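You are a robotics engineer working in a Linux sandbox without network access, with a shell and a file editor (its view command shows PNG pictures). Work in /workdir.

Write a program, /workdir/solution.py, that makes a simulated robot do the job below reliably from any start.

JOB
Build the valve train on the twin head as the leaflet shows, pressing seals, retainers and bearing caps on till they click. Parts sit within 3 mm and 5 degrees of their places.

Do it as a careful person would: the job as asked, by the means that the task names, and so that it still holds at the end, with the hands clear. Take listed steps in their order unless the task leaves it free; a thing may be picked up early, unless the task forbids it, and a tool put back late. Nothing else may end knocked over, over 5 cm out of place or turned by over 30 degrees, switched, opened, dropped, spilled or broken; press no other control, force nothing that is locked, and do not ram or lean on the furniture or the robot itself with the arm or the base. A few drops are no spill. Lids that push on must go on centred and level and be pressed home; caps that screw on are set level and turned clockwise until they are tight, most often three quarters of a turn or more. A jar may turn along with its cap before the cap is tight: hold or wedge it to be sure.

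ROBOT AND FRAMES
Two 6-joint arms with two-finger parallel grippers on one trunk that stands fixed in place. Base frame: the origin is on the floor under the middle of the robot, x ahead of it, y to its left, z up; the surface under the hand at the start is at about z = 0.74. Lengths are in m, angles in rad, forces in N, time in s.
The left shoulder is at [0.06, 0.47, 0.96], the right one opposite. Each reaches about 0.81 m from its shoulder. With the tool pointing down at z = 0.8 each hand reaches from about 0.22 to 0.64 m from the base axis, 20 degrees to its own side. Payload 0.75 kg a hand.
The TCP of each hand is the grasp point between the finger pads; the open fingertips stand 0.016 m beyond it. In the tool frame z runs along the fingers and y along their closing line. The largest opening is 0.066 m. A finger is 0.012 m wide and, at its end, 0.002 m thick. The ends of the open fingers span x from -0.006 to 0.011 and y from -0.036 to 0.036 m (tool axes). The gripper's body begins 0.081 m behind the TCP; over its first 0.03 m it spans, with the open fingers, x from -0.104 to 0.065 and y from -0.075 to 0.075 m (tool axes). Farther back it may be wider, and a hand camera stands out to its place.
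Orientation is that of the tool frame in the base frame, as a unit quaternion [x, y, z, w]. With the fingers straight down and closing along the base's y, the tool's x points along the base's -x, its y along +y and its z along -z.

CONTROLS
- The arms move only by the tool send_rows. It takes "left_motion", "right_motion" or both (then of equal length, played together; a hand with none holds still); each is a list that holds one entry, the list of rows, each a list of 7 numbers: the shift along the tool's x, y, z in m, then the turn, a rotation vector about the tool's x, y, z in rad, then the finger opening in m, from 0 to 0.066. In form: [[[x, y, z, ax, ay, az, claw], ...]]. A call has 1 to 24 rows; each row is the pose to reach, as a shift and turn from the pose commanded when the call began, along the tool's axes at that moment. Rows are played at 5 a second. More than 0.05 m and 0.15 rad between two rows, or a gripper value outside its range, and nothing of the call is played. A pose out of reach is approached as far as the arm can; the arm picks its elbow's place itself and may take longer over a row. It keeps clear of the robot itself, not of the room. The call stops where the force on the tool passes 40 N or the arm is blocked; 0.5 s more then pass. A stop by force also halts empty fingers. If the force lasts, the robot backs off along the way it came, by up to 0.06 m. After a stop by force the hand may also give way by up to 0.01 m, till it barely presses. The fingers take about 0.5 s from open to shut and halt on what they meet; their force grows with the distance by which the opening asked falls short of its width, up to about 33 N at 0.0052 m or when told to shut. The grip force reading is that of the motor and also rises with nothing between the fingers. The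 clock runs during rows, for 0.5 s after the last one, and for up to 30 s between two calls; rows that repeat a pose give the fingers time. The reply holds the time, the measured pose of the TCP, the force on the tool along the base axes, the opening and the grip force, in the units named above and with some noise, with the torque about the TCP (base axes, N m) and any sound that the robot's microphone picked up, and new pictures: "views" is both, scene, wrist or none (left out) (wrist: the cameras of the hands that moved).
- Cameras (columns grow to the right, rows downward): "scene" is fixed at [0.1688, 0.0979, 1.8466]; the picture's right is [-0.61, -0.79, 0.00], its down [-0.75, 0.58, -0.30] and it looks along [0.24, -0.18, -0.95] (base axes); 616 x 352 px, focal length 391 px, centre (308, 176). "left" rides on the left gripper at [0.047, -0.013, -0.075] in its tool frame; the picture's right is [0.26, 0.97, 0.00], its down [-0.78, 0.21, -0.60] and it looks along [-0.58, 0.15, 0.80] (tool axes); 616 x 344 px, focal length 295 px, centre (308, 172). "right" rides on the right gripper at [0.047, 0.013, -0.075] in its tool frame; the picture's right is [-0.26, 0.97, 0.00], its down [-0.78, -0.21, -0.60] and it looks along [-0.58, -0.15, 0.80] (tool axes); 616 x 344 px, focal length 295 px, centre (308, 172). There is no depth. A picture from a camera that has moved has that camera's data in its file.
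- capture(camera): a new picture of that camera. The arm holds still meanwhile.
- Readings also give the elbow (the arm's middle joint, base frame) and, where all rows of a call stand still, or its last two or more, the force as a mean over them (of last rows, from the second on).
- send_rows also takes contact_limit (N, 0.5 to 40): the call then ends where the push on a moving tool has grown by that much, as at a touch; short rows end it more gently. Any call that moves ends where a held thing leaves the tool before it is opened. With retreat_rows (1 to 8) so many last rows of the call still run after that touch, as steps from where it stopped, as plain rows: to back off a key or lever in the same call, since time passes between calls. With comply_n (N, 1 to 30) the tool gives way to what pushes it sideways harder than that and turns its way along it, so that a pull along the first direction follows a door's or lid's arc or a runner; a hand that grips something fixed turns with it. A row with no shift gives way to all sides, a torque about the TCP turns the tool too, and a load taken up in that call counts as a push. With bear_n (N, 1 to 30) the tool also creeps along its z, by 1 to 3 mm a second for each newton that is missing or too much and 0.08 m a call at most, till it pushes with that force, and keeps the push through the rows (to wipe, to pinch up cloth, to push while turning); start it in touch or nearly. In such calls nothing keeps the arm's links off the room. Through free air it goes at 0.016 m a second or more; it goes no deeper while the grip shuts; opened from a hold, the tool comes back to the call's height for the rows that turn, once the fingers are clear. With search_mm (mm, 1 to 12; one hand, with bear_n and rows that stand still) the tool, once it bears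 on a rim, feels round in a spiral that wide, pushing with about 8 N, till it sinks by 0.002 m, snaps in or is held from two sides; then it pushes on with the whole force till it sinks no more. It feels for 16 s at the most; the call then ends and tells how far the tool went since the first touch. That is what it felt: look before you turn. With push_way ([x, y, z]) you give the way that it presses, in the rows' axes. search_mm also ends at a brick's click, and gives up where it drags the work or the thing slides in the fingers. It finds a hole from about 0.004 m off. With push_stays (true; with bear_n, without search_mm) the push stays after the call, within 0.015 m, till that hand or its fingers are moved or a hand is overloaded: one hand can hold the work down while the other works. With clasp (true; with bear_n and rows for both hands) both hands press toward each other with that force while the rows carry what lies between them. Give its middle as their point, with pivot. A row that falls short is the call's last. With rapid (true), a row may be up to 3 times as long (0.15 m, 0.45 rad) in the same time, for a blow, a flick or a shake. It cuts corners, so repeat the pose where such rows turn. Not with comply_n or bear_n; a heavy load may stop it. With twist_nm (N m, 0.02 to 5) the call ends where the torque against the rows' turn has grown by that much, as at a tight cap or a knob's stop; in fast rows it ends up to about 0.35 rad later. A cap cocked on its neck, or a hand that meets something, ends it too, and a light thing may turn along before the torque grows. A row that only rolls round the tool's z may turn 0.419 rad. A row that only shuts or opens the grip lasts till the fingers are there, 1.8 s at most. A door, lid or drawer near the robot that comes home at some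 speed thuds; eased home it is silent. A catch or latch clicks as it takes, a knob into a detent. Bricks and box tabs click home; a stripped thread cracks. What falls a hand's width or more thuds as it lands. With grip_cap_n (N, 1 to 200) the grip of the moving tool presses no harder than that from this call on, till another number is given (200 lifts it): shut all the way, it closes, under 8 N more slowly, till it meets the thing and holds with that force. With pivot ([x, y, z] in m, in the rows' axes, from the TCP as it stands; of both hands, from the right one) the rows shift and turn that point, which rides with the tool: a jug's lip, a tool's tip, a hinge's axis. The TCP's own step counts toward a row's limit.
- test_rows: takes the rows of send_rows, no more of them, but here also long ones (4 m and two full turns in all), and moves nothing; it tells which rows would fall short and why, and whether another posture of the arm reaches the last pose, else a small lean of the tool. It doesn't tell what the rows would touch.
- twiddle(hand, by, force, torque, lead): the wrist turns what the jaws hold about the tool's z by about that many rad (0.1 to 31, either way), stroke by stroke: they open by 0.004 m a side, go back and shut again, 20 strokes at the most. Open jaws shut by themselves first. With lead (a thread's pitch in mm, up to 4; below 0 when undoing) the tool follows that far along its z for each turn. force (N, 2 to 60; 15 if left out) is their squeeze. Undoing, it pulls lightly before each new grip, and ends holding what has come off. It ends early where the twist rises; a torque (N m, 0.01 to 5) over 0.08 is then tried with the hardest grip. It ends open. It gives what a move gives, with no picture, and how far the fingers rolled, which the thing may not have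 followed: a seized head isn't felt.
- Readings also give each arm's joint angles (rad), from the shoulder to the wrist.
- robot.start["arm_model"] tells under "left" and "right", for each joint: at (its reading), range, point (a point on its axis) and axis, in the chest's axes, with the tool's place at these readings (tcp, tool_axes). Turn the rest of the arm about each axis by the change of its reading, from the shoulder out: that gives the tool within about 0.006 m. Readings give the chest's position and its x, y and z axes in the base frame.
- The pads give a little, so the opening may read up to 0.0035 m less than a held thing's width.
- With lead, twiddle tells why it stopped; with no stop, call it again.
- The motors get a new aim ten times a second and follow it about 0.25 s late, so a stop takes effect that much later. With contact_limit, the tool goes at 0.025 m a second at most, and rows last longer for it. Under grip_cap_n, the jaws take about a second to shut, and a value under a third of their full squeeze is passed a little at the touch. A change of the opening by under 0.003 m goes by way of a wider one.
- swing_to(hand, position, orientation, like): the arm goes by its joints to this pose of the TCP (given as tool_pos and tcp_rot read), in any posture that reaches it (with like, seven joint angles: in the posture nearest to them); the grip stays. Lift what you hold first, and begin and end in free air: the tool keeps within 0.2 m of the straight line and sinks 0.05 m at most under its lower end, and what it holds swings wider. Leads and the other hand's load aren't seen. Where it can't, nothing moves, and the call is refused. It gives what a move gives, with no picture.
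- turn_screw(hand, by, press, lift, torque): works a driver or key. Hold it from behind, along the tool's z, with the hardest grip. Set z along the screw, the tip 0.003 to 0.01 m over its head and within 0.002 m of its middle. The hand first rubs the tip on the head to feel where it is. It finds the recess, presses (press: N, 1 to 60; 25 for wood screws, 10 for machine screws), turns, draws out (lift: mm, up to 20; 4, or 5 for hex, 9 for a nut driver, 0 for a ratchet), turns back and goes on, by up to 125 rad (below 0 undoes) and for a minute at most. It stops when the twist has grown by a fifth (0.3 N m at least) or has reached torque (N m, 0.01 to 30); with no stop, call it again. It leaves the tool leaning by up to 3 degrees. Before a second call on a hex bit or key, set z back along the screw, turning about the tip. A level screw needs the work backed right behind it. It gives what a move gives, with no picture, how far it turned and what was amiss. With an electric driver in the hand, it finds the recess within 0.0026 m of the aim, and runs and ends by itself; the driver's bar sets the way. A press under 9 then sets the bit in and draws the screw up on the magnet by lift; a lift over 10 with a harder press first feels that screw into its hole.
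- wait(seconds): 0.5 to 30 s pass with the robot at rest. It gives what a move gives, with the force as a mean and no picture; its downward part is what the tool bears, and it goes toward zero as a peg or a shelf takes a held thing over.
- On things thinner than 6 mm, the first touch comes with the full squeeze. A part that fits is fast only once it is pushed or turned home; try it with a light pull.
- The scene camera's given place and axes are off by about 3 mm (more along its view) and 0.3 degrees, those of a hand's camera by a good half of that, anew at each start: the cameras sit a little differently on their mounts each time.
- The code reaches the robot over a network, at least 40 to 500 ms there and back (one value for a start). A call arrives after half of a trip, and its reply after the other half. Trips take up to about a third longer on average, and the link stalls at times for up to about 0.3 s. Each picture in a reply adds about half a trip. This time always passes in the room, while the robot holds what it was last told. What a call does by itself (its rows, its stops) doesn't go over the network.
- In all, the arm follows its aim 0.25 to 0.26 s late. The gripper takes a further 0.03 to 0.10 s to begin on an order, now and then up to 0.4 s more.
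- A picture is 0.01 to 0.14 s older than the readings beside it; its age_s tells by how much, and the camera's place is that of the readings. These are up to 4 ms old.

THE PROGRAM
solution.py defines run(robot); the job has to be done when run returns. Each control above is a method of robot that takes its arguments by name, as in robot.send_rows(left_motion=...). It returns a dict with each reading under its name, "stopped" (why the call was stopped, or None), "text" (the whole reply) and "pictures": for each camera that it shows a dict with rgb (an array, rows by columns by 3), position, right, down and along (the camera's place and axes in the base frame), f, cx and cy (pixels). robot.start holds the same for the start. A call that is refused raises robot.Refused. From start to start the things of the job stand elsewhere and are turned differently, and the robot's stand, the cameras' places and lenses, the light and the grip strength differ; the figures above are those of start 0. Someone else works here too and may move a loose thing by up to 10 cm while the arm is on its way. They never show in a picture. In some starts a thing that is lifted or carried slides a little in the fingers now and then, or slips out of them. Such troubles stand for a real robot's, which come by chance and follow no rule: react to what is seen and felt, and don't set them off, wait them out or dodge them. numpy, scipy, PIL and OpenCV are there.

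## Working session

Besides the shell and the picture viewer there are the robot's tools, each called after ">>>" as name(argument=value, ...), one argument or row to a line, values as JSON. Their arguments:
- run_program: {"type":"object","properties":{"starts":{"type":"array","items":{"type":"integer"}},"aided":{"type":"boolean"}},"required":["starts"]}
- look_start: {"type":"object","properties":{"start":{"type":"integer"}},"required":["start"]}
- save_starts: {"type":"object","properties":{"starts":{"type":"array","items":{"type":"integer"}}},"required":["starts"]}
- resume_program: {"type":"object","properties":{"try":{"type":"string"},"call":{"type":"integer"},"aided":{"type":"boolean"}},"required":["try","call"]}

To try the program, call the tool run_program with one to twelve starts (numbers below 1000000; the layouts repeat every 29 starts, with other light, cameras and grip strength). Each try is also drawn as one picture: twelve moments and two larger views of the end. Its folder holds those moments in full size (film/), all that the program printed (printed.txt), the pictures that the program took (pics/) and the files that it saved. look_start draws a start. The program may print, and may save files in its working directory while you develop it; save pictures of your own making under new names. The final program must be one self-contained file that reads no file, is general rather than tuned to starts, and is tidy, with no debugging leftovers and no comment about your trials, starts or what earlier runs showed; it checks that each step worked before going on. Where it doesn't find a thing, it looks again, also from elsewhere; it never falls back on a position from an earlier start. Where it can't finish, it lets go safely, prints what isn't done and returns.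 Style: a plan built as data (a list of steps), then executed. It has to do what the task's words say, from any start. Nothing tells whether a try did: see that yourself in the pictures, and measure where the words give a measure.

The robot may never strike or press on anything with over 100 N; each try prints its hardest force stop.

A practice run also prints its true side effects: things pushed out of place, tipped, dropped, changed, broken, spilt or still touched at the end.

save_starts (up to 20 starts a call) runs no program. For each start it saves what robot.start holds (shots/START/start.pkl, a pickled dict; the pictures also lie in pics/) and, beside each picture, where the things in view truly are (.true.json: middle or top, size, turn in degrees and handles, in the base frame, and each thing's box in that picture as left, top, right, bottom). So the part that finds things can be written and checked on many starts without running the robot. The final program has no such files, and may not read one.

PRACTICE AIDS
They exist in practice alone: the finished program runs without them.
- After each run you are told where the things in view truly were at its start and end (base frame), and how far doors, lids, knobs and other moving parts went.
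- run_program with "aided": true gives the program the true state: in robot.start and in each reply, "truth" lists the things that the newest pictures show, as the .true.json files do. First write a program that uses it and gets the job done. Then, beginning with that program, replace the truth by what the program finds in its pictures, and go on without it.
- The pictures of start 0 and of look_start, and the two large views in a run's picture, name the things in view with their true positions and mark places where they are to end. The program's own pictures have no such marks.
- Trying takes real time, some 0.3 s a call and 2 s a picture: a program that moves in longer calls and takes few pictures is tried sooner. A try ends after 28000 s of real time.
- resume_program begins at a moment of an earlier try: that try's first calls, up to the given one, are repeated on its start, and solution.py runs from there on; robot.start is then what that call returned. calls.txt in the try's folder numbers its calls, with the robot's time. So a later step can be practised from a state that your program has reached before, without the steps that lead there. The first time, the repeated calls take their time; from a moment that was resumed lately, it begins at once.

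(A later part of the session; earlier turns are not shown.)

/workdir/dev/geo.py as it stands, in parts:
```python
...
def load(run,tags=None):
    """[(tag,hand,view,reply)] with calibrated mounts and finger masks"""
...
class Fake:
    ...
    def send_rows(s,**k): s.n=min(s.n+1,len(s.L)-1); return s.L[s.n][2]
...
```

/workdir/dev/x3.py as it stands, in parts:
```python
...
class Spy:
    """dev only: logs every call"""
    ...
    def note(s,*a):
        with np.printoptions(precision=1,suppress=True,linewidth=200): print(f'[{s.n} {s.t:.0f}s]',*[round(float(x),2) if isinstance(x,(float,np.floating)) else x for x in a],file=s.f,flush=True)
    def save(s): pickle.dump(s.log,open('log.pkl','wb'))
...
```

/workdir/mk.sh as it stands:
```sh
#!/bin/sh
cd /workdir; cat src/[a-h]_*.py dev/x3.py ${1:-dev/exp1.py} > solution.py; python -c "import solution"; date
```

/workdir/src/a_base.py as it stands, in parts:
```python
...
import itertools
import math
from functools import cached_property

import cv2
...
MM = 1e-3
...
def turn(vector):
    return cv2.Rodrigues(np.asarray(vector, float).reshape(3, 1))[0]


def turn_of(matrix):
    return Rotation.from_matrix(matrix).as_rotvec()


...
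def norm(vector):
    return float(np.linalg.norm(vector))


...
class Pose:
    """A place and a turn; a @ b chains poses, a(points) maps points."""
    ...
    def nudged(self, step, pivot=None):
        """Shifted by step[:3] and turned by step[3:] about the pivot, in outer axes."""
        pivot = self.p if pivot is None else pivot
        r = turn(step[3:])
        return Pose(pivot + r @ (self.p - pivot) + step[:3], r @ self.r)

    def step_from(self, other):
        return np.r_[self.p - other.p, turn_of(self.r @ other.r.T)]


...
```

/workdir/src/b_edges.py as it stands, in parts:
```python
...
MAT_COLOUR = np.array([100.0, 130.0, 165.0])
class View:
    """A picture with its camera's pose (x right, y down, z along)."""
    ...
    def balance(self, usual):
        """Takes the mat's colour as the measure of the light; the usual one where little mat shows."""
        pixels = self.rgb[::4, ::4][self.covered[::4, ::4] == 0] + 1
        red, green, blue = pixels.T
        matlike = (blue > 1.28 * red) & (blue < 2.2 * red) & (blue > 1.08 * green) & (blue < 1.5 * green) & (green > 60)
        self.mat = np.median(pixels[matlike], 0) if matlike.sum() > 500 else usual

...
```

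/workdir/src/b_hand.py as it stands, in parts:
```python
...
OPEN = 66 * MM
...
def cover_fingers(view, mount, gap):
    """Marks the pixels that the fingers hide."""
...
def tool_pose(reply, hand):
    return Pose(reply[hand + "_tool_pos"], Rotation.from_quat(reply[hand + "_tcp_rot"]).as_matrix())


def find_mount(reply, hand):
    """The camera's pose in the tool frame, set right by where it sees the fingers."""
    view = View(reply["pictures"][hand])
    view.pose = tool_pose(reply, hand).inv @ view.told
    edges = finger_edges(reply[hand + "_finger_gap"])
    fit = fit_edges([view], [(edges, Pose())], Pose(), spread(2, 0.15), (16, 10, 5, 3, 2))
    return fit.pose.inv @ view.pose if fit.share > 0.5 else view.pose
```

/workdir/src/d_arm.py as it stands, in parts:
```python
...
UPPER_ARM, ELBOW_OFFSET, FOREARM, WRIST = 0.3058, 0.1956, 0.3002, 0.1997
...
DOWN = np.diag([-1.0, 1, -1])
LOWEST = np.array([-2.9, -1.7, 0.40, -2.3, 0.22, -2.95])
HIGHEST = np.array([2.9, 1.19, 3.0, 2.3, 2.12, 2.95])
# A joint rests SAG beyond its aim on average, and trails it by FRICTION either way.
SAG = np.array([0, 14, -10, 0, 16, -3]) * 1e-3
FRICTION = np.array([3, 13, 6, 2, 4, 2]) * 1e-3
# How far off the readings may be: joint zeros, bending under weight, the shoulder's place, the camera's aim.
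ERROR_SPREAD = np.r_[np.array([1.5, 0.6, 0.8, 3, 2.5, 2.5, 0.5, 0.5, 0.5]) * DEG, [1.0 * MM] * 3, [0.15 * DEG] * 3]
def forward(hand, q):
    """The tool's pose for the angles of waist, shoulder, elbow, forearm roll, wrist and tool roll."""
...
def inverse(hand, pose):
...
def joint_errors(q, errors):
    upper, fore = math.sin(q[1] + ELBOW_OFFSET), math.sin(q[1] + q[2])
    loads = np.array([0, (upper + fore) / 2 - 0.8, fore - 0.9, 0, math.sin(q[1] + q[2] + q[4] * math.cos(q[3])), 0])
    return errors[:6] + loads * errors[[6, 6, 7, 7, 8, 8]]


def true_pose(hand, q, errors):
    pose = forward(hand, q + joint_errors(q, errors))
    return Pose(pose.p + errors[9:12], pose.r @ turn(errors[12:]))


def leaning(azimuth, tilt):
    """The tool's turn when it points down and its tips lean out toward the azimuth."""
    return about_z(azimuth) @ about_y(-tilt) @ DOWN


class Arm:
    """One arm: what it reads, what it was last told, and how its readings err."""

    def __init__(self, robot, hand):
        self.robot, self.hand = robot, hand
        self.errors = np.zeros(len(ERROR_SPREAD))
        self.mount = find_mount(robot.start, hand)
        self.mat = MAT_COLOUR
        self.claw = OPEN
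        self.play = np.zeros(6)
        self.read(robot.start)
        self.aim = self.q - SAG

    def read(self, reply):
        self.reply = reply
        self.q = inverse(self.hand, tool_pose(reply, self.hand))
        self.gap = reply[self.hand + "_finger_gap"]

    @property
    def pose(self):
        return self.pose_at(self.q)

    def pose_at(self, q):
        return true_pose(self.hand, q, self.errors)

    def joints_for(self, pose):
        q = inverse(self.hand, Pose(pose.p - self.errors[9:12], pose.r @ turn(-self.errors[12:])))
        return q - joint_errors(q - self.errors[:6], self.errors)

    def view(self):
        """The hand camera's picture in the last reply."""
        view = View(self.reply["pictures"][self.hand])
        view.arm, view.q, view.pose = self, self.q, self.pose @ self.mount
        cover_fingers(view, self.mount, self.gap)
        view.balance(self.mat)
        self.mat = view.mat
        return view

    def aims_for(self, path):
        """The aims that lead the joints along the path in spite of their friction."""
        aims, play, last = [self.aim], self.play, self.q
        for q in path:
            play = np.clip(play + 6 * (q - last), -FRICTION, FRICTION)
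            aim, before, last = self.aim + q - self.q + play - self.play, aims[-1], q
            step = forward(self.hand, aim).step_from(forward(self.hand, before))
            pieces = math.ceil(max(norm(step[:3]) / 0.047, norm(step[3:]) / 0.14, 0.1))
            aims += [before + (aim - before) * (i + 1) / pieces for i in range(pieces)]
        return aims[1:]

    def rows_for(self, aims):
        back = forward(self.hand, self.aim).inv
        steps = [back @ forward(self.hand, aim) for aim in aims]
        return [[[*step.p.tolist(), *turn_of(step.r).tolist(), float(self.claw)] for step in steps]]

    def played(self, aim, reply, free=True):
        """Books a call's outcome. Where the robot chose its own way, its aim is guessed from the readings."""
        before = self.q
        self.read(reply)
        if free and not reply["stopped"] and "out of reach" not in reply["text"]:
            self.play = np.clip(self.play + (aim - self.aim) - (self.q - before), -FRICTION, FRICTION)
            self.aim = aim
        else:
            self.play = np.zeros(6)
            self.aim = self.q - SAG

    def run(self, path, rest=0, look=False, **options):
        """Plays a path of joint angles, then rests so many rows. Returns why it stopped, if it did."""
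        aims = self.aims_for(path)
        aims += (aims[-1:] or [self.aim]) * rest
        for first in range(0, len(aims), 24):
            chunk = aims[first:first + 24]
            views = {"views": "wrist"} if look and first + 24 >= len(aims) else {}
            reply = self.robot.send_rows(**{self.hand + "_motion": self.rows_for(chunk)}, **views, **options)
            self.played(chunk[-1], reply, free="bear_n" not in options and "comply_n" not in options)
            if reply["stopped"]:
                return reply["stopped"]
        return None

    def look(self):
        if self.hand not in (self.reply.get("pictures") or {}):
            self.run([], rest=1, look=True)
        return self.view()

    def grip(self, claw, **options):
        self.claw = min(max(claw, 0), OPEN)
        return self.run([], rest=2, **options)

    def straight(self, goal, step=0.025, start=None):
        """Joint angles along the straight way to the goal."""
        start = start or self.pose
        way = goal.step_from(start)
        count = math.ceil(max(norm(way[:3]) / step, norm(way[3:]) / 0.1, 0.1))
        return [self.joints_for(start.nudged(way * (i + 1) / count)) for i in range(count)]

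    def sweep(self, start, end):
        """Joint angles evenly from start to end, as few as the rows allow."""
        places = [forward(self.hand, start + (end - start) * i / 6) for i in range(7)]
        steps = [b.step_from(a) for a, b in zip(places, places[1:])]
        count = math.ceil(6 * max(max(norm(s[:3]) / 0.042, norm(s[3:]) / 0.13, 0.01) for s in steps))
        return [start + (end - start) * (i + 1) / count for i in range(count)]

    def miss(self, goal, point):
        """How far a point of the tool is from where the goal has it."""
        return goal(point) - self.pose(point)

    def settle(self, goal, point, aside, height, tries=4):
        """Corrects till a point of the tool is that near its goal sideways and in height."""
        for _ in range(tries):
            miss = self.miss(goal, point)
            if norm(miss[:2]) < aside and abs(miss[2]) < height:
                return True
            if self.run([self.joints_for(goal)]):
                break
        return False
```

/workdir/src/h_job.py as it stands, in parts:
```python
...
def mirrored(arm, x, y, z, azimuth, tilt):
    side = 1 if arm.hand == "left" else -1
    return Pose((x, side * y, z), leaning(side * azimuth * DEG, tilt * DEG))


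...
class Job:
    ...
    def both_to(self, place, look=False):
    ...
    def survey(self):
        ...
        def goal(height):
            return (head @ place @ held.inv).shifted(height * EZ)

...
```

```bash
cd /workdir; cat src/h_job.py dev/x3.py dev/exp1.py dev/geo.py dev/an1.py dev/pic.py dev/crop.py
```

```text
# ---------------------------------------------------------------- doing it

# Places of the left tool (x, y, z, azimuth, tilt) from which its camera covers its half of the table.
SURVEY = ((0.50, 0.40, 1.04, 45, -25), (0.45, 0.40, 1.04, 0, -25), (0.25, 0.45, 0.98, -75, -25),
          (0.40, 0.25, 0.98, -75, 0), (0.50, 0.20, 0.98, -90, 0), (0.45, 0.20, 0.98, -120, -12),
          (0.50, 0.20, 0.98, -135, -12))
PARKED = (0.38, 0.42, 0.99, -10, 0)


def mirrored(arm, x, y, z, azimuth, tilt):
    side = 1 if arm.hand == "left" else -1
    return Pose((x, side * y, z), leaning(side * azimuth * DEG, tilt * DEG))


def in_axes(weight, r):
    """A weight matrix given in the axes r, in base axes."""
    both = np.kron(np.eye(2), r)
    return both @ weight @ both.T


def coil_view(view, pose):
    """The view with springs as solid shapes: their blue, closed up between the coils."""
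    _, green, blue = np.moveaxis(view.tone, 2, 0)
    blueness = np.clip((blue - green) / (blue + green + 20), 0.14, 0.27) * 600
    size = int(np.clip(9 * MM * view.f / view.depth(pose.p), 3, 31)) | 1
    solid = copy.copy(view)
    solid.slopes = slopes_of(cv2.morphologyEx(blueness, cv2.MORPH_CLOSE,
                                              cv2.getStructuringElement(cv2.MORPH_ELLIPSE, (size, size))))
    return solid


def fit_part(kind, views, guess, prior, reaches, blockers=(), anchor=None):
    """Fits a part, turning it about the point where it is held."""
    views = [coil_view(view, guess) for view in views] if kind is SPRING else views
    pivot = Pose(kind.hold)
    fit = fit_edges(views, [(kind.shape, pivot.inv)], guess @ pivot, prior, reaches, blockers, (anchor or guess) @ pivot)
    fit.pose = fit.pose @ pivot.inv
    return fit


class Job:
    def __init__(self, robot):
        self.robot = robot
        self.arms = [Arm(robot, hand) for hand in HANDS]
        self.world = World()
        self.sightings = []

    def both_to(self, place, look=False):
        aims = [arm.aims_for(arm.sweep(arm.q, arm.joints_for(mirrored(arm, *place)))) for arm in self.arms]
        count = max(map(len, aims)) + 1
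        aims = [(a + a[-1:] * count)[:count] for a in aims]
        for first in range(0, count, 24):
            chunks = [a[first:first + 24] for a in aims]
            rows = {arm.hand + "_motion": arm.rows_for(chunk) for arm, chunk in zip(self.arms, chunks)}
            reply = self.robot.send_rows(**rows, **({"views": "wrist"} if look and first + 24 >= count else {}))
            for arm, chunk in zip(self.arms, chunks):
                arm.played(chunk[-1], reply)
            if reply["stopped"]:
                break

    def survey(self):
        views = []
        for place in SURVEY:
            self.both_to(place, look=True)
            views += [arm.look() for arm in self.arms]
        for view in views:
            fit = find_head(view)
            if fit.share > 0.5 and fit.count > 150:
                self.sightings.append(Sighting(view, fit))
        self.world.head = calibrate(self.arms, self.sightings)
        for view in views:
            view.pose = view.arm.pose_at(view.q) @ view.arm.mount
        self.both_to(PARKED)
        return views

    def lifted(self, arm, q, height):
        """The posture q with the shoulder raised till the tool is at least that high."""
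        q = q.copy()
        for _ in range(3):
            pose = arm.pose_at(q)
            out = norm((pose.p - WRIST * pose.r[:, 2] - SHOULDERS[arm.hand])[:2])
            rise = np.clip((height - pose.p[2]) / max(out, 0.2), 0, 0.4)
            q[1] -= rise
            q[4] = min(q[4] + rise * math.cos(q[3]), HIGHEST[4])
        return q

    def travel(self, arm, goal, load=None, without=None, look=False):
        """Goes to the goal by the lowest way that clears everything. load: points of what is held."""
        bodies = self.world.bodies(without)
        end = arm.joints_for(goal)
        points = both_fingers(max(arm.claw, arm.gap))[::3]
        points = points if load is None else np.vstack([points, load])
        for height in np.r_[0, np.arange(0.84, 1.07, 0.035)]:
            corners = [arm.q, self.lifted(arm, arm.q, height), self.lifted(arm, end, height), end]
            path = [q for a, b in zip(corners, corners[1:]) if norm(b - a) > 1e-3 for q in arm.sweep(a, b)] or [end]
            fine = [arm.q] + [a + (b - a) * s for a, b in zip([arm.q] + path, path) for s in (0.34, 0.67, 1)]
            tools = [arm.pose_at(q) for q in fine]
            moved = np.array([tool(points) for tool in tools])
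            room = np.minimum(np.minimum(clearance(moved, 0, bodies), body_room(tools, bodies)),
                              moved[..., 2].min(1) - TABLE)
            away = [np.linalg.norm(moved[:, 0, :2] - moved[i, 0, :2], axis=1) for i in (0, -1)]
            needed = np.minimum(np.minimum(room[0] + away[0] / 4, room[-1] + away[1] / 4) - 3 * MM, 22 * MM)
            if (room >= needed).all():
                break
        return arm.run(path, rest=int(look), look=look)

    def make_way(self, arm):
        for other in self.arms:
            if other is not arm and norm(other.pose.p - mirrored(other, *PARKED).p) > 0.08:
                self.travel(other, mirrored(other, *PARKED))

    def refit(self, part, views, reaches):
        blockers = [body for body in self.world.bodies(without=part) if norm(body[1].p - part.pose.p) < 0.25]
        fit = fit_part(part.kind, views, part.pose, spread(6, 1, 4, 1.5), reaches, blockers, self.anchor)
        self.robot.note("refit", fit.share, fit.count, fit.pose.step_from(self.anchor) / U6)
        part.pose = fit.pose
        return fit

    def take(self, move):
        """Picks the part up. Returns its pose in the tool's frame, or None."""
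        arm, part, grip, kind = move.arm, move.part, move.grip, move.part.kind
        part.pose = self.anchor = move.source
        arm.claw = OPEN
        self.travel(arm, over_table(part.pose @ grip.tool).shifted(0.06 * EZ), look=True)
        views = [arm.look()]
        self.refit(part, views, (10, 6, 3, 2))
        arm.claw = grip.opening
        goal = over_table(part.pose @ grip.tool)
        arm.run(arm.straight(goal.shifted(5 * MM * EZ)), rest=1, look=True)
        views.append(arm.look())
        self.refit(part, views, (5, 3, 2))
        goal = over_table(part.pose @ grip.tool)
        self.robot.note("near", arm.miss(goal, PAD) / MM)
        arm.settle(goal, PAD, 1.2 * MM, 0.9 * MM, 3)
        self.robot.note("at", arm.miss(goal, PAD) / MM)
        before = arm.pose
        arm.grip(0)
        self.robot.note("shut", arm.gap / MM, arm.pose.step_from(before) / U6, arm.reply[arm.hand + "_grip_force"])
        if abs(arm.gap - grip.width + 2.5 * MM) > 3 * MM:
            return None
        held = arm.pose.inv @ part.pose
        across = held.r @ about_z(grip.azimuth) @ EY
        held = held.nudged(np.r_[0, -held(kind.hold)[1], 0, turn_of(turn_between(across, EY))], held(kind.hold))
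        arm.run(arm.straight(arm.pose.shifted(0.05 * EZ)))
        return held

    def check_hold(self, arm, kind, held, view, reaches):
        prior = in_axes(np.diag((np.array([1.5, 0.3, 1.5, 0.7, 3, 0.7]) * U6) ** -2.0), arm.pose.r)
        fit = fit_part(kind, [view], arm.pose @ held, prior, reaches)
        new = arm.pose.inv @ fit.pose
        self.robot.note("hold", fit.share, fit.count, (new @ Pose(kind.hold)).step_from(held @ Pose(kind.hold)) / U6)
        return new

    def sight_head(self, view, guess, carried, reaches):
        shapes = [(shape, seat) for shape, seat in self.world.assembly() if shape is not SPRING.shape]
        blockers = carried + [(SPRING.shape, guess @ seat) for kind, seat in self.world.seated if kind is SPRING]
        lift = Pose((0, 0, 0.09))
        fit = fit_edges([view], [(shape, lift.inv @ seat) for shape, seat in shapes], guess @ lift, spread(1.5, 0.4),
                        reaches, blockers)
        self.robot.note("head", fit.share, fit.count, fit.pose.step_from(guess @ lift) / U6)
        return fit.pose @ lift.inv

    def seat(self, move, held):
        arm, kind, grip = move.arm, move.part.kind, move.grip
        place = (self.world.head.inv @ move.target).shifted(-kind.drop * EZ)
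        head = self.world.head

        def goal(height):
            return (head @ place @ held.inv).shifted(height * EZ)

        corners = np.array(list(itertools.product(*np.linspace(*kind.shape.bounds, 3).T)))
        self.travel(arm, goal(kind.entry + 22 * MM), held(corners), move.part, look=True)
        geometric = held
        for height, reaches in ((3 * MM, (8, 5, 3, 2)), (None, (3, 2))):
            view = arm.look()
            held = self.check_hold(arm, kind, held, view, reaches)
            head = self.sight_head(view, head, [(kind.shape, arm.pose @ held)], reaches)
            if height:
                arm.run(arm.straight(goal(kind.entry + height)), rest=1, look=True)
        for i in range(5):
            miss = arm.miss(goal(kind.entry + 1.5 * MM), held.p)
            self.robot.note("align", miss / MM)
            if norm(miss[:2]) < 0.6 * MM:
                break
            arm.run([arm.joints_for(goal(kind.entry + 1.5 * MM))])
        state = lambda tag: self.robot.note(tag, -arm.miss(goal(0), held.p) / MM, np.array(arm.reply[arm.hand + "_wrist_force"]), arm.gap / MM)
        depth = max(kind.entry - 10 * MM, 0)
        arm.run(arm.straight(goal(depth), step=3 * MM))
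        state("in %.0f" % (depth / MM))
        down = (arm.pose.r.T @ -EZ).tolist()
        if -arm.miss(goal(depth), held.p)[2] > 4.5 * MM:
            arm.run([], rest=4, bear_n=8, search_mm=3, push_way=down)
            state("searched")
        if depth:
            arm.run(arm.straight(goal(kind.drop), step=8 * MM))
            state("down")
        if kind.click:
            arm.run([], rest=8, bear_n=kind.click, push_way=down, look=True)
            state("pressed")
        arm.grip(grip.parting)
        arm.run(arm.straight(arm.pose.shifted((kind.entry + 25 * MM) * EZ)))
        arm.grip(OPEN, look=True)
        self.world.parts.remove(move.part)
        self.world.seated.append((kind, move.seat))

    def set_down(self, move, held):
        arm, kind = move.arm, move.part.kind
        goal = over_table(move.target @ held.inv)
        corners = np.array(list(itertools.product(*np.linspace(*kind.shape.bounds, 3).T)))
        self.travel(arm, goal.shifted(0.045 * EZ), held(corners), move.part)
        arm.run(arm.straight(goal.shifted(5 * MM * EZ)))
        arm.run(arm.straight(goal.shifted(-1.5 * MM * EZ), step=3 * MM))
        self.robot.note("set", -arm.miss(goal, held.p) / MM)
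        p = (arm.pose @ held)(kind.middle)
        move.part.pose = resting(kind, p[0], p[1], (arm.pose @ held).yaw)
        arm.grip(move.grip.opening)
        arm.run(arm.straight(arm.pose.shifted(0.05 * EZ)))

    def install(self, kind):
        for _ in range(10):
            seats = [seat for seat in kind.seats if (kind, seat) not in self.world.seated]
            parts = [part for part in self.world.parts if part.kind is kind]
            if not seats or not parts:
                return
            move = Planner(self.arms, self.world).next_move(parts, seats)
            if move is None:
                self.robot.note("NO MOVE", kind.name)
                return
            self.robot.note("==", kind.name, move.arm.hand, "cost", move.cost, "tilt", move.grip.tilt / DEG, move.source.p * 100,
                            "to", move.seat.p / MM if move.seat else move.target.p * 100)
            self.make_way(move.arm)
            held = self.take(move)
            if held is None:
                move.arm.grip(OPEN)
                move.arm.run(move.arm.straight(move.arm.pose.shifted(0.05 * EZ)))
                self.world.parts.remove(move.part)
            elif move.seat:
                self.seat(move, held)
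            else:
                self.set_down(move, held)

import pickle,sys,time
class Spy:
    """dev only: logs every call"""
    def __init__(s,robot):
        s.r=robot; s.start=robot.start; s.Refused=robot.Refused; s.log=[]; s.n=0; s.truth=[]; s.keep('start',{},robot.start); s.f=open('notes.txt','w')
    def keep(s,name,kw,r):
        q={k:v for k,v in r.items() if k!='pictures'}; q['pictures']={c:{k:v for k,v in p.items() if k!='rgb'} for c,p in (r.get('pictures') or {}).items()}
        s.log.append((name,kw,q)); s.t=r.get('time',0); s.truth+=[r['truth']] if r.get('truth') else []
    def __getattr__(s,name):
        def call(**kw):
            r=getattr(s.r,name)(**kw); s.n+=1; s.keep(name,kw,r)
            x=[l for l in r['text'].split('\n') if not l.startswith(('left_','right_','chest','time','taken')) and 'joints allow' not in l and l.strip()]
            if x or r.get('stopped'): s.note('  !',r.get('stopped'),' / '.join(x)[:400])
            return r
        return call
    def note(s,*a):
        with np.printoptions(precision=1,suppress=True,linewidth=200): print(f'[{s.n} {s.t:.0f}s]',*[round(float(x),2) if isinstance(x,(float,np.floating)) else x for x in a],file=s.f,flush=True)
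    def save(s): pickle.dump(s.log,open('log.pkl','wb'))
U6=np.array([MM]*3+[DEG]*3)
def truth_parts(lists,world):
    T=[]
    for l in lists:
        for t in l:
            if 'centre' in t and not any(t['name']==u['name'] and norm(np.subtract(t['centre'],u['centre']))<.004 for u in T): T.append(t)
    for t in T:
        k=[k for k in KINDS if k.name.split()[-1]==t['name'].split()[-1]]
        if k:
            k=k[0]; r=about_z(t['yaw']*DEG); world.parts.append(Part(k,Pose(np.array(t['centre'])-r@k.middle,r)))
        elif 'rest' in t['name']: world.fixtures.append((REST,level(*t['centre'][:2],TABLE,t['yaw']*DEG)))
        elif 'board' in t['name']:
            s=Shape(); a,b,c=np.array(t['size'])*500; s.box(-a,a,-b,b,-c,c); world.fixtures.append((s,level(*t['centre'],t['yaw']*DEG)))
    return T

def run(robot):
    R=Spy(robot)
    try:
        job=Job(R); job.survey(); truth_parts(R.truth,job.world); R.note([sum(p.kind is k for p in job.world.parts) for k in KINDS])
        for k in KINDS: job.install(k); R.save()
    finally: R.save()
import sys,glob,pickle,json
src=''.join(open(f).read() for f in sorted(glob.glob('/workdir/src/[a-h]_*.py'))); exec(src)
sys.path.insert(0,'/workdir/dev'); import kin
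np.set_printoptions(precision=2,suppress=True,linewidth=180)
def darkmask(v):
    g=cv2.GaussianBlur(v.rgb.max(2),(0,0),1.5); return g
def draw(v,bodies,blockers=(),s=3,box=None,col=(0,0,255),im=None):
    if im is None: im=cv2.resize((255*(v.rgb[...,::-1]/255)**.8).astype(np.uint8),None,fx=s,fy=s,interpolation=cv2.INTER_CUBIC)
    p,u,n=visible_edges(v,bodies,blockers)
    for a in u: cv2.circle(im,tuple(np.rint(((a+.5)*s-.5)*4).astype(int)),4,col,-1,cv2.LINE_AA,2)
    if box=='auto':
        lo=np.maximum(u.min(0)-8,0).astype(int)*s; hi=(u.max(0)+8).astype(int)*s; im=im[lo[1]:hi[1],lo[0]:hi[0]]
    return im
def tile(ims,cols,fn,rot=True):
    H=max(i.shape[0] for i in ims);W=max(i.shape[1] for i in ims)
    ims=[cv2.copyMakeBorder(np.ascontiguousarray(i[::-1,::-1]) if rot else i,0,H-i.shape[0],0,W-i.shape[1],0) for i in ims]
    while len(ims)%cols: ims.append(ims[0]*0)
    cv2.imwrite(fn,np.vstack([np.hstack(ims[i:i+cols]) for i in range(0,len(ims),cols)]))

def load(run,tags=None):
    """[(tag,hand,view,reply)] with calibrated mounts and finger masks"""
    L=pickle.load(open(f'/workdir/runs/{run}/log.pkl','rb')); M={h:find_mount(L[0][1],h) for h in HANDS}; out=[]
    for e in L:
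        t,r=e[:2]
        for h in HANDS:
            if h in r.get('pictures',{}) and h+'_tool_pos' in r and (tags is None or t in tags):
                v=View(r['pictures'][h]); v.mount=M[h]; v.tool=tool_pose(r,h); v.pose=v.told=v.tool@M[h]; cover_fingers(v,M[h],r[h+'_finger_gap']); v.hand=h; v.reply=r; v.tag=t; out.append(v)
    return out
def refine(make,P,free,obs,reaches=(4,3,2,2),prior=3.0):
    """make(P)->[(shape,pose)]; obs=[[view,pose]] ; refines P[free] and the poses"""
    P=dict(P); P0=dict(P)
    def pts(P,v,pose):
        o=[s.outline((pose@p).inv(v.pose.p)) for s,p in make(P)]
        return np.vstack([(pose@p)(a[0]) for a,(s,p) in zip(o,make(P))])
    for reach in reaches:
        B=make(P); Bd=[make({**P,k:P[k]+1e-4}) for k in free]; J=[];O=[];W=[]; n=len(free)
        for i,(v,pose) in enumerate(obs):
            get=lambda B:np.vstack([(pose@p)(s.outline((pose@p).inv(v.pose.p))[0]) for s,p in B])
            allp=get(B); p,u,nr=visible_edges(v,[(s,pose@q) for s,q in B])
            from scipy.spatial import cKDTree
            idx=cKDTree(allp).query(p)[1]; j=edge_jacobian(v,p,nr,pose.p); row=np.zeros((len(p),n+6*len(obs))); row[:,n+6*i:n+6*i+6]=j
            for k,b in enumerate(Bd):
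                q=get(b)
                if len(q)==len(allp): row[:,k]=((q[idx]-p)/1e-4*j[:,:3]).sum(1)
            o,w=find_edges(v,u,nr,reach); J.append(row);O.append(o);W.append(w)
        J,O,W=map(np.vstack,(J,O,W)); pr=np.diag([prior**-2]*n+([.02**-2]*3+[.1**-2]*3)*len(obs)); x=np.zeros(J.shape[1]); d=np.r_[[P[k]-P0[k] for k in free],np.zeros(6*len(obs))]
        for sc in np.geomspace(.7*reach,.5,6):
            m=O-(J@x)[:,None]; w=W*np.exp(-.5*(m/sc)**2); w/=(w.sum(1,keepdims=True)+.15)*max(sc,.8)**2
            H=J.T@(J*w.sum(1)[:,None]); x+=np.linalg.solve(H+pr,J.T@(w*m).sum(1)-pr@(x+d))
        for k,a in zip(free,x): P[k]+=a
        for i,o in enumerate(obs): o[1]=o[1].nudged(x[n+6*i:n+6*i+6])
    sd=np.sqrt(np.diag(np.linalg.inv(H+pr)))
    print(' '.join(f'{k}={P[k]:.2f}({s:.2f})' for k,s in zip(free,sd)),'hit',(abs(m).min(1)<.7).mean().round(2))
    return P
def pnp(v,P,uv):
    K=np.array([[v.f,0,v.centre[0]],[0,v.f,v.centre[1]],[0,0,1]]); uv=np.array([615,343])-np.array(uv,float)
    ok,r,t=cv2.solvePnP(np.array(P,float)*MM,uv,K,None,flags=cv2.SOLVEPNP_SQPNP); return v.pose@Pose(t.ravel(),turn(r))
def truth(r,name): return [t for t in r['truth'] if name in t['name']]
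exec(open('/workdir/dev/x3.py').read())
def replay(run):
    """replies of a Spy log with their pictures"""
    L=pickle.load(open(f'/workdir/runs/{run}/log.pkl','rb'))
    class Lazy(dict):
        def __missing__(s,k): s['rgb']=cv2.imread(s['file'])[...,::-1]; return s['rgb']
    F={c:sorted(glob.glob(f'/workdir/runs/{run}/pics/*_{c}.png'),key=lambda f:int(f.split('/')[-1].split('_')[0])) for c in ('left','right','scene')}
    for i,(n,kw,r) in enumerate(L):
        for c in r['pictures']: r['pictures'][c]=Lazy(r['pictures'][c],file=F[c].pop(0) if F[c] else None)
    return L
class Fake:
    """plays a log back, whatever is asked"""
    class Refused(Exception): pass
    def __init__(s,run): s.L=replay(run); s.start=s.L[0][2]; s.n=0; s.truth=[r['truth'] for n,k,r in s.L[:8] if r.get('truth')]; s.quiet=False
    def send_rows(s,**k): s.n=min(s.n+1,len(s.L)-1); return s.L[s.n][2]
    def note(s,*a):
        if not s.quiet:
            with np.printoptions(precision=1): print(f'[{s.n}]',*[round(float(x),2) if isinstance(x,(float,np.floating)) else x for x in a])
exec(open('/workdir/dev/geo.py').read())
run=sys.argv[1]; a,b=int(sys.argv[2]),int(sys.argv[3]); pat=sys.argv[4] if len(sys.argv)>4 else None
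L=pickle.load(open(f'runs/{run}/log.pkl','rb'))
for i in range(a,b+1):
    n,kw,r=L[i]
    h='left' if 'left_motion' in kw else 'right'
    rows=kw[h+'_motion'][0]
    opts={k:v for k,v in kw.items() if 'motion' not in k and k!='push_way'}
    x=[l for l in r['text'].split('\n') if not l.startswith(('left_','right_','chest','time','taken','stops so')) and 'joints allow' not in l and l.strip()]
    print(i,round(r['time'],1),h[0],len(rows),np.array(rows[-1])*1000,opts,'pos',np.array(r[h+'_tool_pos'])*1000,'F',np.array(r[h+'_wrist_force']),'gap',r[h+'_finger_gap'],x)
    if pat and r.get('truth'):
        for t in r['truth']:
            if pat in t['name']: print('      ',t['name'],t.get('centre'),{k:v for k,v in t.items() if k not in('name','centre','box','size','yaw','boxes')})
exec(open('/workdir/dev/geo.py').read())
# pic.py run out cols scale call...
run,out,cols,sc=sys.argv[1],sys.argv[2],int(sys.argv[3]),float(sys.argv[4]); L=replay(run); ims=[]
for c in sys.argv[5:]:
    for h,p in L[int(c)][2]['pictures'].items():
        if h=='scene': continue
        im=cv2.resize(np.ascontiguousarray((255*(p['rgb'][::-1,::-1,::-1]/255)**.8).astype(np.uint8)),None,fx=sc,fy=sc,interpolation=cv2.INTER_CUBIC if sc>1 else cv2.INTER_AREA)
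        cv2.putText(im,f'{c} {h}',(4,14),0,.5,(0,255,255),1); ims.append(im)
tile(ims,cols,out,rot=False)
exec(open('/workdir/dev/geo.py').read())
# crop.py run out cols call:x0:y0:w:h:scale ... (coords in the turned picture)
run,out,cols=sys.argv[1],sys.argv[2],int(sys.argv[3]); L=replay(run); ims=[]
for c in sys.argv[4:]:
    c,x,y,w,h,s=map(int,c.split(':'))
    for hh,p in L[c][2]['pictures'].items():
        im=np.ascontiguousarray((255*(p['rgb'][::-1,::-1,::-1]/255)**.7).astype(np.uint8))[y:y+h,x:x+w]
        im=cv2.resize(im,None,fx=s,fy=s,interpolation=cv2.INTER_CUBIC); cv2.putText(im,f'{c} {hh}',(4,14),0,.5,(0,255,255),1); ims.append(im)
tile(ims,cols,out,rot=False)
```

View /workdir/start0/pics/000_scene.png

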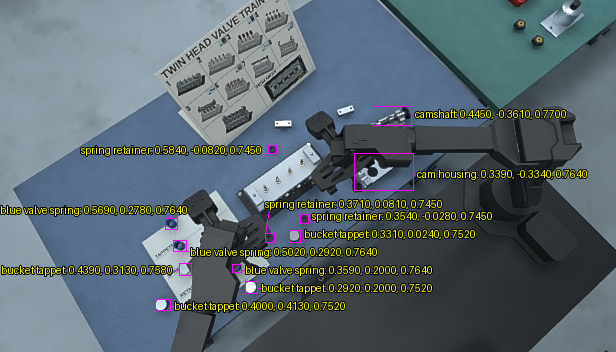

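```bash
cd /workdir; ls runs; cat > dev/an7.py <<'E'
exec(open('/workdir/dev/geo.py').read())
for run in sorted(glob.glob('runs/009*')+glob.glob('runs/010*')):
    try: L=pickle.load(open(f'{run}/log.pkl','rb'))
    except: continue
    for i,(n,kw,r) in enumerate(L):
        if 'search_mm' in kw:
            h='left' if 'left_motion' in kw else 'right'
            x=[l for l in r['text'].split('\n') if not l.startswith(('left_','right_','chest','time','taken','stops so')) and 'joints allow' not in l and l.strip()]
            print(run[5:],i,round(r['time']-L[i-1][2]['time'],1),'stopped=',r['stopped'],x,(np.array(r[h+'_tool_pos'])-L[i-1][2][h+'_tool_pos'])*1000,r[h+'_wrist_force'])
E
python dev/an7.py | cut -c1-420; cat dev/exp2.py
```

```text
003_start3
004_start0
005_start0
006_start11
006_start23
006_start6
006_start9
007_start0
008_start0
008_start11
008_start19
008_start23
009_start0
009_start19
010_start0
011_start0
009_start0 109 20.0 stopped= None ['the left tool went since the first touch: [0.001, -0.0006, -0.0008]'] [  2.7  -1.4 -43.4] [-6.3, 10.0, 14.1]
009_start0 204 4.9 stopped= stopped in row 4 (right hand): it sank and bears again, or is held from two sides; the commanded pose is now the measured one ['the right tool went since the first touch: [0.0, 0.0003, -0.0264]', 'heard: snap', 'stopped in row 4 (right hand): it sank and bears again, or is held from two sides; the commanded pose is now the measured one'] [  0.    0.2 -26.3] [-2.2, -1.8, 6.4]
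009_start0 281 5.2 stopped= stopped in row 4 (left hand): it sank and bears again, or is held from two sides; the commanded pose is now the measured one ['the left tool went since the first touch: [-0.001, 0.0022, -0.0104]', 'stopped in row 4 (left hand): it sank and bears again, or is held from two sides; the commanded pose is now the measured one'] [ -1.2   2.2 -10. ] [-2.4, 3.9, 0.0]
009_start0 336 6.8 stopped= stopped in row 4 (right hand): it sank and bears again, or is held from two sides; the commanded pose is now the measured one ['the right tool went since the first touch: [0.0007, 0.0027, -0.0081]', 'heard: snap', 'stopped in row 4 (right hand): it sank and bears again, or is held from two sides; the commanded pose is now the measured one'] [ 0.8  2.9 -8. ] [-0.5, 0.2, 3.3]

def run(robot):
    R=Spy(robot)
    try:
        arms=[Arm(R,h) for h in HANDS]
        for place in [(0.45,0.15,0.92,-40,5),(0.48,0.06,0.92,-45,25)]:
            aims={}
            for a in arms:
                p=mirrored(a,*place)
                if place[1]<.1 and a.hand=='right': p=mirrored(a,0.33,0.25,0.86,-40,5)
                r=R.swing_to(hand=a.hand,position=p.p.tolist(),orientation=Rotation.from_matrix(p.r).as_quat().tolist(),like=None) if 0 else R.swing_to(hand=a.hand,position=p.p.tolist(),orientation=Rotation.from_matrix(p.r).as_quat().tolist())
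                aims[a.hand]=inverse(a.hand,p); R.log[-1][2]['aims']=dict(aims)
            for s in (1,2):
                R.wait(seconds=s); R.log[-1][2]['aims']=dict(aims)
            def step(d,n=1):
                rows={}
                for h in HANDS:
                    st=[forward(h,aims[h]).inv@forward(h,aims[h]+d*(i+1)/n) for i in range(n)]; aims[h]=aims[h]+d
                    rows[h+'_motion']=[[[*s.p.tolist(),*turn_of(s.r).tolist(),0.066] for s in st]]
                R.send_rows(**rows); R.log[-1][2]['aims']=dict(aims)
            for j,s in ((1,5e-3),(2,4e-3),(0,1.5e-3),(4,3e-3)):
                for sign,n in ((1,8),(-1,14),(1,6)):
                    for _ in range(n): step(np.eye(6)[j]*s*sign)
            rng=np.random.default_rng(1)
            for k in range(14):
                d=rng.normal(size=6)*np.array([6,20,20,6,20,6])*1e-3
                step(d); R.wait(seconds=.5); R.log[-1][2]['aims']=dict(aims); step(-d,3)
    finally: R.save()
```

```bash
cd /workdir; python - <<'E'
import pickle
s=pickle.load(open('shots/0/start.pkl','rb')); print([k for k in s])
L=pickle.load(open('runs/010_start0/log.pkl','rb'))
for n,kw,r in L[:3]: print(n,kw,[k for k in r]); 
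print(L[1][2]['text'])
L=pickle.load(open('runs/009_start0/log.pkl','rb'))
print(L[8][2]['truth'][:3])
E
cat dev/exp3.py | head -20
```

```text
['stopped', 'text', 'time', 'left_tool_pos', 'left_tcp_rot', 'left_wrist_force', 'left_wrist_torque', 'left_finger_gap', 'left_grip_force', 'left_joint angles', 'left_elbow', 'right_tool_pos', 'right_tcp_rot', 'right_wrist_force', 'right_wrist_torque', 'right_finger_gap', 'right_grip_force', 'right_joint angles', 'right_elbow', 'chest position', 'chest axes', 'pictures', 'arm_model']
start {} ['stopped', 'text', 'time', 'left_tool_pos', 'left_tcp_rot', 'left_wrist_force', 'left_wrist_torque', 'left_finger_gap', 'left_grip_force', 'left_joint angles', 'left_elbow', 'right_tool_pos', 'right_tcp_rot', 'right_wrist_force', 'right_wrist_torque', 'right_finger_gap', 'right_grip_force', 'right_joint angles', 'right_elbow', 'chest position', 'chest axes', 'arm_model', 'pictures']
swing_to {'hand': 'left', 'position': [0.45, 0.15, 0.92], 'orientation': [0.34169461593468137, 0.9387982416297569, -0.014918709118470078, 0.04098881643040832]} ['stopped', 'text', 'time', 'left_tool_pos', 'left_tcp_rot', 'left_wrist_force', 'left_wrist_torque', 'left_finger_gap', 'left_grip_force', 'left_joint angles', 'left_elbow', 'right_tool_pos', 'right_tcp_rot', 'right_wrist_force', 'right_wrist_torque', 'right_finger_gap', 'right_grip_force', 'right_joint angles', 'right_elbow', 'chest position', 'chest axes', 'pictures', 'aims']
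swing_to {'hand': 'right', 'position': [0.45, -0.15, 0.92], 'orientation': [-0.34169461593468137, 0.9387982416297569, 0.014918709118470078, 0.04098881643040832]} ['stopped', 'text', 'time', 'left_tool_pos', 'left_tcp_rot', 'left_wrist_force', 'left_wrist_torque', 'left_finger_gap', 'left_grip_force', 'left_joint angles', 'left_elbow', 'right_tool_pos', 'right_tcp_rot', 'right_wrist_force', 'right_wrist_torque', 'right_finger_gap', 'right_grip_force', 'right_joint angles', 'right_elbow', 'chest position', 'chest axes', 'pictures', 'aims']
time: 1.5
left_tool_pos: [0.4467, 0.1531, 0.9139]
left_tcp_rot: [0.339, 0.94, -0.012, 0.029]
left_wrist_force: [-4.7, 3.8, 0.5]
left_wrist_torque: [0.16, 0.13, 0.01]
left_finger_gap: 0.066
left_grip_force: 0.1
left_joint angles: [0.686, 0.508, 0.0, 1.332, 0.003, 1.239, -0.009]
left_elbow: [0.2129, 0.3451, 1.1931]
right_tool_pos: [0.3299, -0.1241, 1.0204]
right_tcp_rot: [-0.002, 1.0, -0.007, -0.006]
right_wrist_force: [-1.7, -2.0, -1.5]
right_wrist_torque: [0.15, -0.09, 0.0]
right_finger_gap: 0.066
right_grip_force: 0.0
right_joint angles: [0.908, 0.29, 0.0, 1.316, 0.002, 1.555, 0.904]
right_elbow: [0.148, -0.358, 1.2311]
chest position: [-0.0001, 0.0001, 0.96]
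chest axes: [[1.0, 0.0, 0.0], [0.0, 1.0, 0.0], [0.0, 0.0, 1.0]]
[{'name': 'blue valve spring', 'centre': [0.502, 0.292, 0.764], 'size': [0.024, 0.024, 0.036], 'yaw': 38.0, 'tilt': 0, 'foot_top_z': [0.746, 0.782]}, {'name': 'bucket tappet', 'centre': [0.292, 0.2, 0.752], 'size': [0.03, 0.03, 0.024], 'yaw': 151.0, 'tilt': 0, 'foot_top_z': [0.74, 0.764]}, {'name': 'bucket tappet', 'centre': [0.331, 0.024, 0.752], 'size': [0.03, 0.03, 0.024], 'yaw': -180.0, 'tilt': 0, 'foot_top_z': [0.74, 0.764]}]

def run(robot):
    R=Spy(robot); out=[]
    try:
        arms=[Arm(R,h) for h in HANDS]
        for a,pl in zip(arms,[(0.45,0.6,1.0,10,0),(0.36,0.1,0.9,-50,5)]):
            p=mirrored(a,*pl); R.swing_to(hand=a.hand,position=p.p.tolist(),orientation=Rotation.from_matrix(p.r).as_quat().tolist())
        cmd=p
        for z in (0.755,0.90):
          for y in (-0.3,-0.2,-0.1,0,0.07,0.14,0.21,0.28):
            for tilt in (-35,4,22,43):
                for az in ((-100,-50,0,50,100) if z<.8 else (0,)):
                    xs=np.arange(0.37,0.135,-0.01); poses=[Pose((x,y,z),leaning(math.atan2(y+.47,0.2)+az*DEG,tilt*DEG)) for x in xs]
                    st=[cmd.inv@q for q in poses]
                    try: t=robot.test_rows(right_motion=[[[*s.p.tolist(),*turn_of(s.r).tolist(),0.066] for s in st]])['text']
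                    except robot.Refused as e: t='REF '+str(e)
                    out.append((z,y,tilt,az,[(q.p,q.r) for q in poses],t))
    finally: pickle.dump(out,open('probe.pkl','wb'))
```

```bash
cd /workdir; mkdir -p old; cp -r src old/src1; python - <<'E'
s=open('src/d_arm.py').read()
head=s[:s.index('class Arm:')]
head=head.replace('''# A joint rests SAG beyond its aim on average, and trails it by FRICTION either way.
SAG = np.array([0, 14, -10, 0, 16, -3]) * 1e-3
FRICTION = np.array([3, 13, 6, 2, 4, 2]) * 1e-3
''','''# The least turn of each joint that is worth taking up its friction for.
TAKE_UP = np.array([1, 2.5, 2.5, 2, 2, 2]) * 1e-3
''').replace("LOWEST = np.array([-2.9, -1.7, 0.40,","LOWEST = np.array([-2.9, -1.7, 0.55,")
head=head.replace('''def leaning(''','''def dead_band(q):
    """How far below and above a joint's angle its aim may lie without moving it, by weight and friction."""
    out = UPPER_ARM * math.sin(q[1] + ELBOW_OFFSET) + FOREARM * math.sin(q[1] + q[2])
    middle = np.array([0, 7.5 - 60 * out, -7, 0, -2, 0]) * 1e-3
    half = np.array([3.2, 31 * max(out, 0.1), 5, 3, 4, 3]) * 1e-3
    return np.array([middle - half, middle + half])


def jacobian(hand, q, point):
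    """The shift of a point of the tool, and the tool's turn, for a turn of each joint."""
    here = forward(hand, q) @ Pose(point)
    return np.array([(forward(hand, q + step) @ Pose(point)).step_from(here) for step in np.eye(6) * 1e-4]).T / 1e-4


def leaning(''')
arm='''class Arm:
    """One arm: what it reads, what it was last told, and how its readings err."""

    def __init__(self, robot, hand):
        self.robot, self.hand = robot, hand
        self.errors = np.zeros(len(ERROR_SPREAD))
        self.mount = find_mount(robot.start, hand)
        self.mat = MAT_COLOUR
        self.claw = OPEN
        self.sounds = set()
        self.read(robot.start)
        self.aim, self.adrift = self.q, True

    def read(self, reply):
        self.reply = reply
        self.q = inverse(self.hand, tool_pose(reply, self.hand))
        self.gap = reply[self.hand + "_finger_gap"]
        self.sounds |= set(re.findall("[a-z]+", " ".join(re.findall("heard:.*", reply["text"]))))

    @property
    def pose(self):
        return self.pose_at(self.q)

    def pose_at(self, q):
        return true_pose(self.hand, q, self.errors)

    def joints_for(self, pose):
        q = inverse(self.hand, Pose(pose.p - self.errors[9:12], pose.r @ turn(-self.errors[12:])))
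        return q - joint_errors(q - self.errors[:6], self.errors)

    def miss(self, goal, point):
        """How far a point of the tool is from where the goal has it."""
        return goal(point) - self.pose(point)

    def anchor(self):
        """In free air: gives the arm an aim that is known exactly, after the robot chose one of its own."""
        if self.adrift:
            aim = self.q + dead_band(self.q).mean(0)
            pose = forward(self.hand, aim)
            try:
                self.played(aim, self.robot.swing_to(
                    hand=self.hand, position=pose.p.tolist(), orientation=Rotation.from_matrix(pose.r).as_quat().tolist(),
                    like=list(self.reply[self.hand + "_joint angles"])))
                self.adrift = bool(self.reply["stopped"])
            except self.robot.Refused:
                pass

    def aims_for(self, path, sticking=False):
        """The aims that lead the joints along the path. sticking: allows for more friction if there is more now."""
        aims, last, play = [], self.q, self.aim - self.q
        for q in path:
            low, high = dead_band(q)
            if sticking:
                low, high = np.minimum(low, play), np.maximum(high, play)
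            play = np.clip(play + (high - low) * (q - last) / TAKE_UP, low, high)
            aims.append(q + play)
            last = q
        return aims

    def paced(self, aims):
        """The aims, with more of them between those that lie too far apart for one row."""
        done, ahead = [self.aim], list(aims)
        while ahead:
            step = forward(self.hand, ahead[0]).step_from(forward(self.hand, done[-1]))
            if norm(step[:3]) > 0.049 or norm(step[3:]) > 0.147:
                ahead.insert(0, (done[-1] + ahead[0]) / 2)
            else:
                done.append(ahead.pop(0))
        return done[1:] or done

    def rows_for(self, aims):
        back = forward(self.hand, self.aim).inv
        steps = [back @ forward(self.hand, aim) for aim in aims]
        return [[[*step.p.tolist(), *turn_of(step.r).tolist(), float(self.claw)] for step in steps]]

    def played(self, aim, reply, own_way=False):
        """Books a call's outcome. Where the robot chose its own way, its aim is guessed from the readings."""
        self.read(reply)
        if reply["stopped"]:
            self.aim, self.adrift = self.q, True
        elif own_way or "out of reach" in reply["text"]:
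            self.aim, self.adrift = self.q + dead_band(self.q)[1], True
        else:
            self.aim = aim

    def play(self, aims, rest=0, look=False, **options):
        """Plays aims, then rests so many rows. Returns why it stopped, if it did."""
        return play_together({self: aims}, rest, look, **options)

    def run(self, path, rest=0, look=False, **options):
        return self.play(self.aims_for(path), rest, look, **options)

    def look(self, anew=False):
        """The hand camera's picture: that of the last reply, if it has one."""
        if anew or self.hand not in (self.reply.get("pictures") or {}):
            self.play([], look=True)
        view = View(self.reply["pictures"][self.hand])
        view.arm, view.q, view.pose = self, self.q, self.pose @ self.mount
        cover_fingers(view, self.mount, self.gap)
        view.balance(self.mat)
        self.mat = view.mat
        return view

    def grip(self, claw, **options):
        self.claw = min(max(claw, 0), OPEN)
        return self.play([], rest=1, **options)

    def straight(self, goal, step=0.025):
        """Joint angles along the straight way to the goal."""
        start = self.pose
        way = goal.step_from(start)
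        count = math.ceil(max(norm(way[:3]) / step, norm(way[3:]) / 0.1, 0.1))
        return [self.joints_for(start.nudged(way * (i + 1) / count)) for i in range(count)]

    def sweep(self, start, end):
        """Joint angles evenly from start to end, as few as the rows allow."""
        places = [forward(self.hand, start + (end - start) * i / 6) for i in range(7)]
        steps = [b.step_from(a) for a, b in zip(places, places[1:])]
        count = math.ceil(6 * max(max(norm(s[:3]) / 0.042, norm(s[3:]) / 0.13, 0.01) for s in steps))
        return [start + (end - start) * (i + 1) / count for i in range(count)]

    def nudge(self, goal, point, slack):
        """A small correction of a point of the tool, mostly by the joints that have little friction.

        slack: how far off each of the three shifts and three turns may stay.
        """
        miss = (goal @ Pose(point)).step_from(self.pose @ Pose(point))
        if norm(miss[:2]) > 3 * MM:
            return self.run([self.joints_for(goal)])
        ease = np.diag(1 / np.array([0.01, 0.0012, 0.0015, 0.006, 0.012, 0.015]))
        rows = np.vstack([jacobian(self.hand, self.q, point) / slack[:, None], ease])
        step = np.linalg.lstsq(rows, np.r_[miss / slack, np.zeros(6)], rcond=None)[0]
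        return self.play(self.aims_for([self.q + step], sticking=True))

    def push(self, point, depth):
        """Aims so much deeper that a point of the tool presses harder straight down."""
        lever = -jacobian(self.hand, self.q, point)[2]
        return self.play([self.aim + lever * depth / (lever @ lever)])

    def ease(self):
        """Takes back what the arm presses with, without moving it."""
        return self.play([self.q + dead_band(self.q).mean(0)])


def play_together(aims, rest=0, look=False, **options):
    """Plays each arm's aims in the same calls. Returns why they stopped, if they did."""
    aims = {arm: arm.paced(way) for arm, way in aims.items()}
    count = max(map(len, aims.values())) + rest
    aims = {arm: (way + way[-1:] * count)[:count] for arm, way in aims.items()}
    robot = next(iter(aims)).robot
    for first in range(0, count, 24):
        chunks = {arm: way[first:first + 24] for arm, way in aims.items()}
        rows = {arm.hand + "_motion": arm.rows_for(chunk) for arm, chunk in chunks.items()}
        reply = robot.send_rows(**rows, **options, **({"views": "wrist"} if look and first + 24 >= count else {}))
        for arm, chunk in chunks.items():
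            arm.played(chunk[-1], reply, "bear_n" in options)
        if reply["stopped"]:
            return reply["stopped"]
    return None
'''
open('src/d_arm.py','w').write(head+arm)
s=open('src/a_base.py').read().replace("import math\n","import math\nimport re\n"); open('src/a_base.py','w').write(s)
s=open('src/h_job.py').read()
a=s.index('    def both_to'); b=s.index('    def survey')
s=s[:a]+'''    def both_to(self, place, look=False):
        for arm in self.arms:
            arm.anchor()
        aims = {arm: arm.aims_for(arm.sweep(arm.q, arm.joints_for(mirrored(arm, *place)))) for arm in self.arms}
        return play_together(aims, 1, look)

'''+s[b:]
open('src/h_job.py','w').write(s)
s=open('dev/x3.py').read().replace("'time','taken')","'time','taken','stops so')"); open('dev/x3.py','w').write(s)
E
cat > dev/exp4.py <<'E'

def run(robot):
    R=Spy(robot)
    try:
        job=Job(R); job.survey(); R.note([len(job.sightings)],job.world.head.p*1000)
    finally: R.save()
E
./mk.sh dev/exp4.py
```

```text
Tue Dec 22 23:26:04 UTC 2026
```

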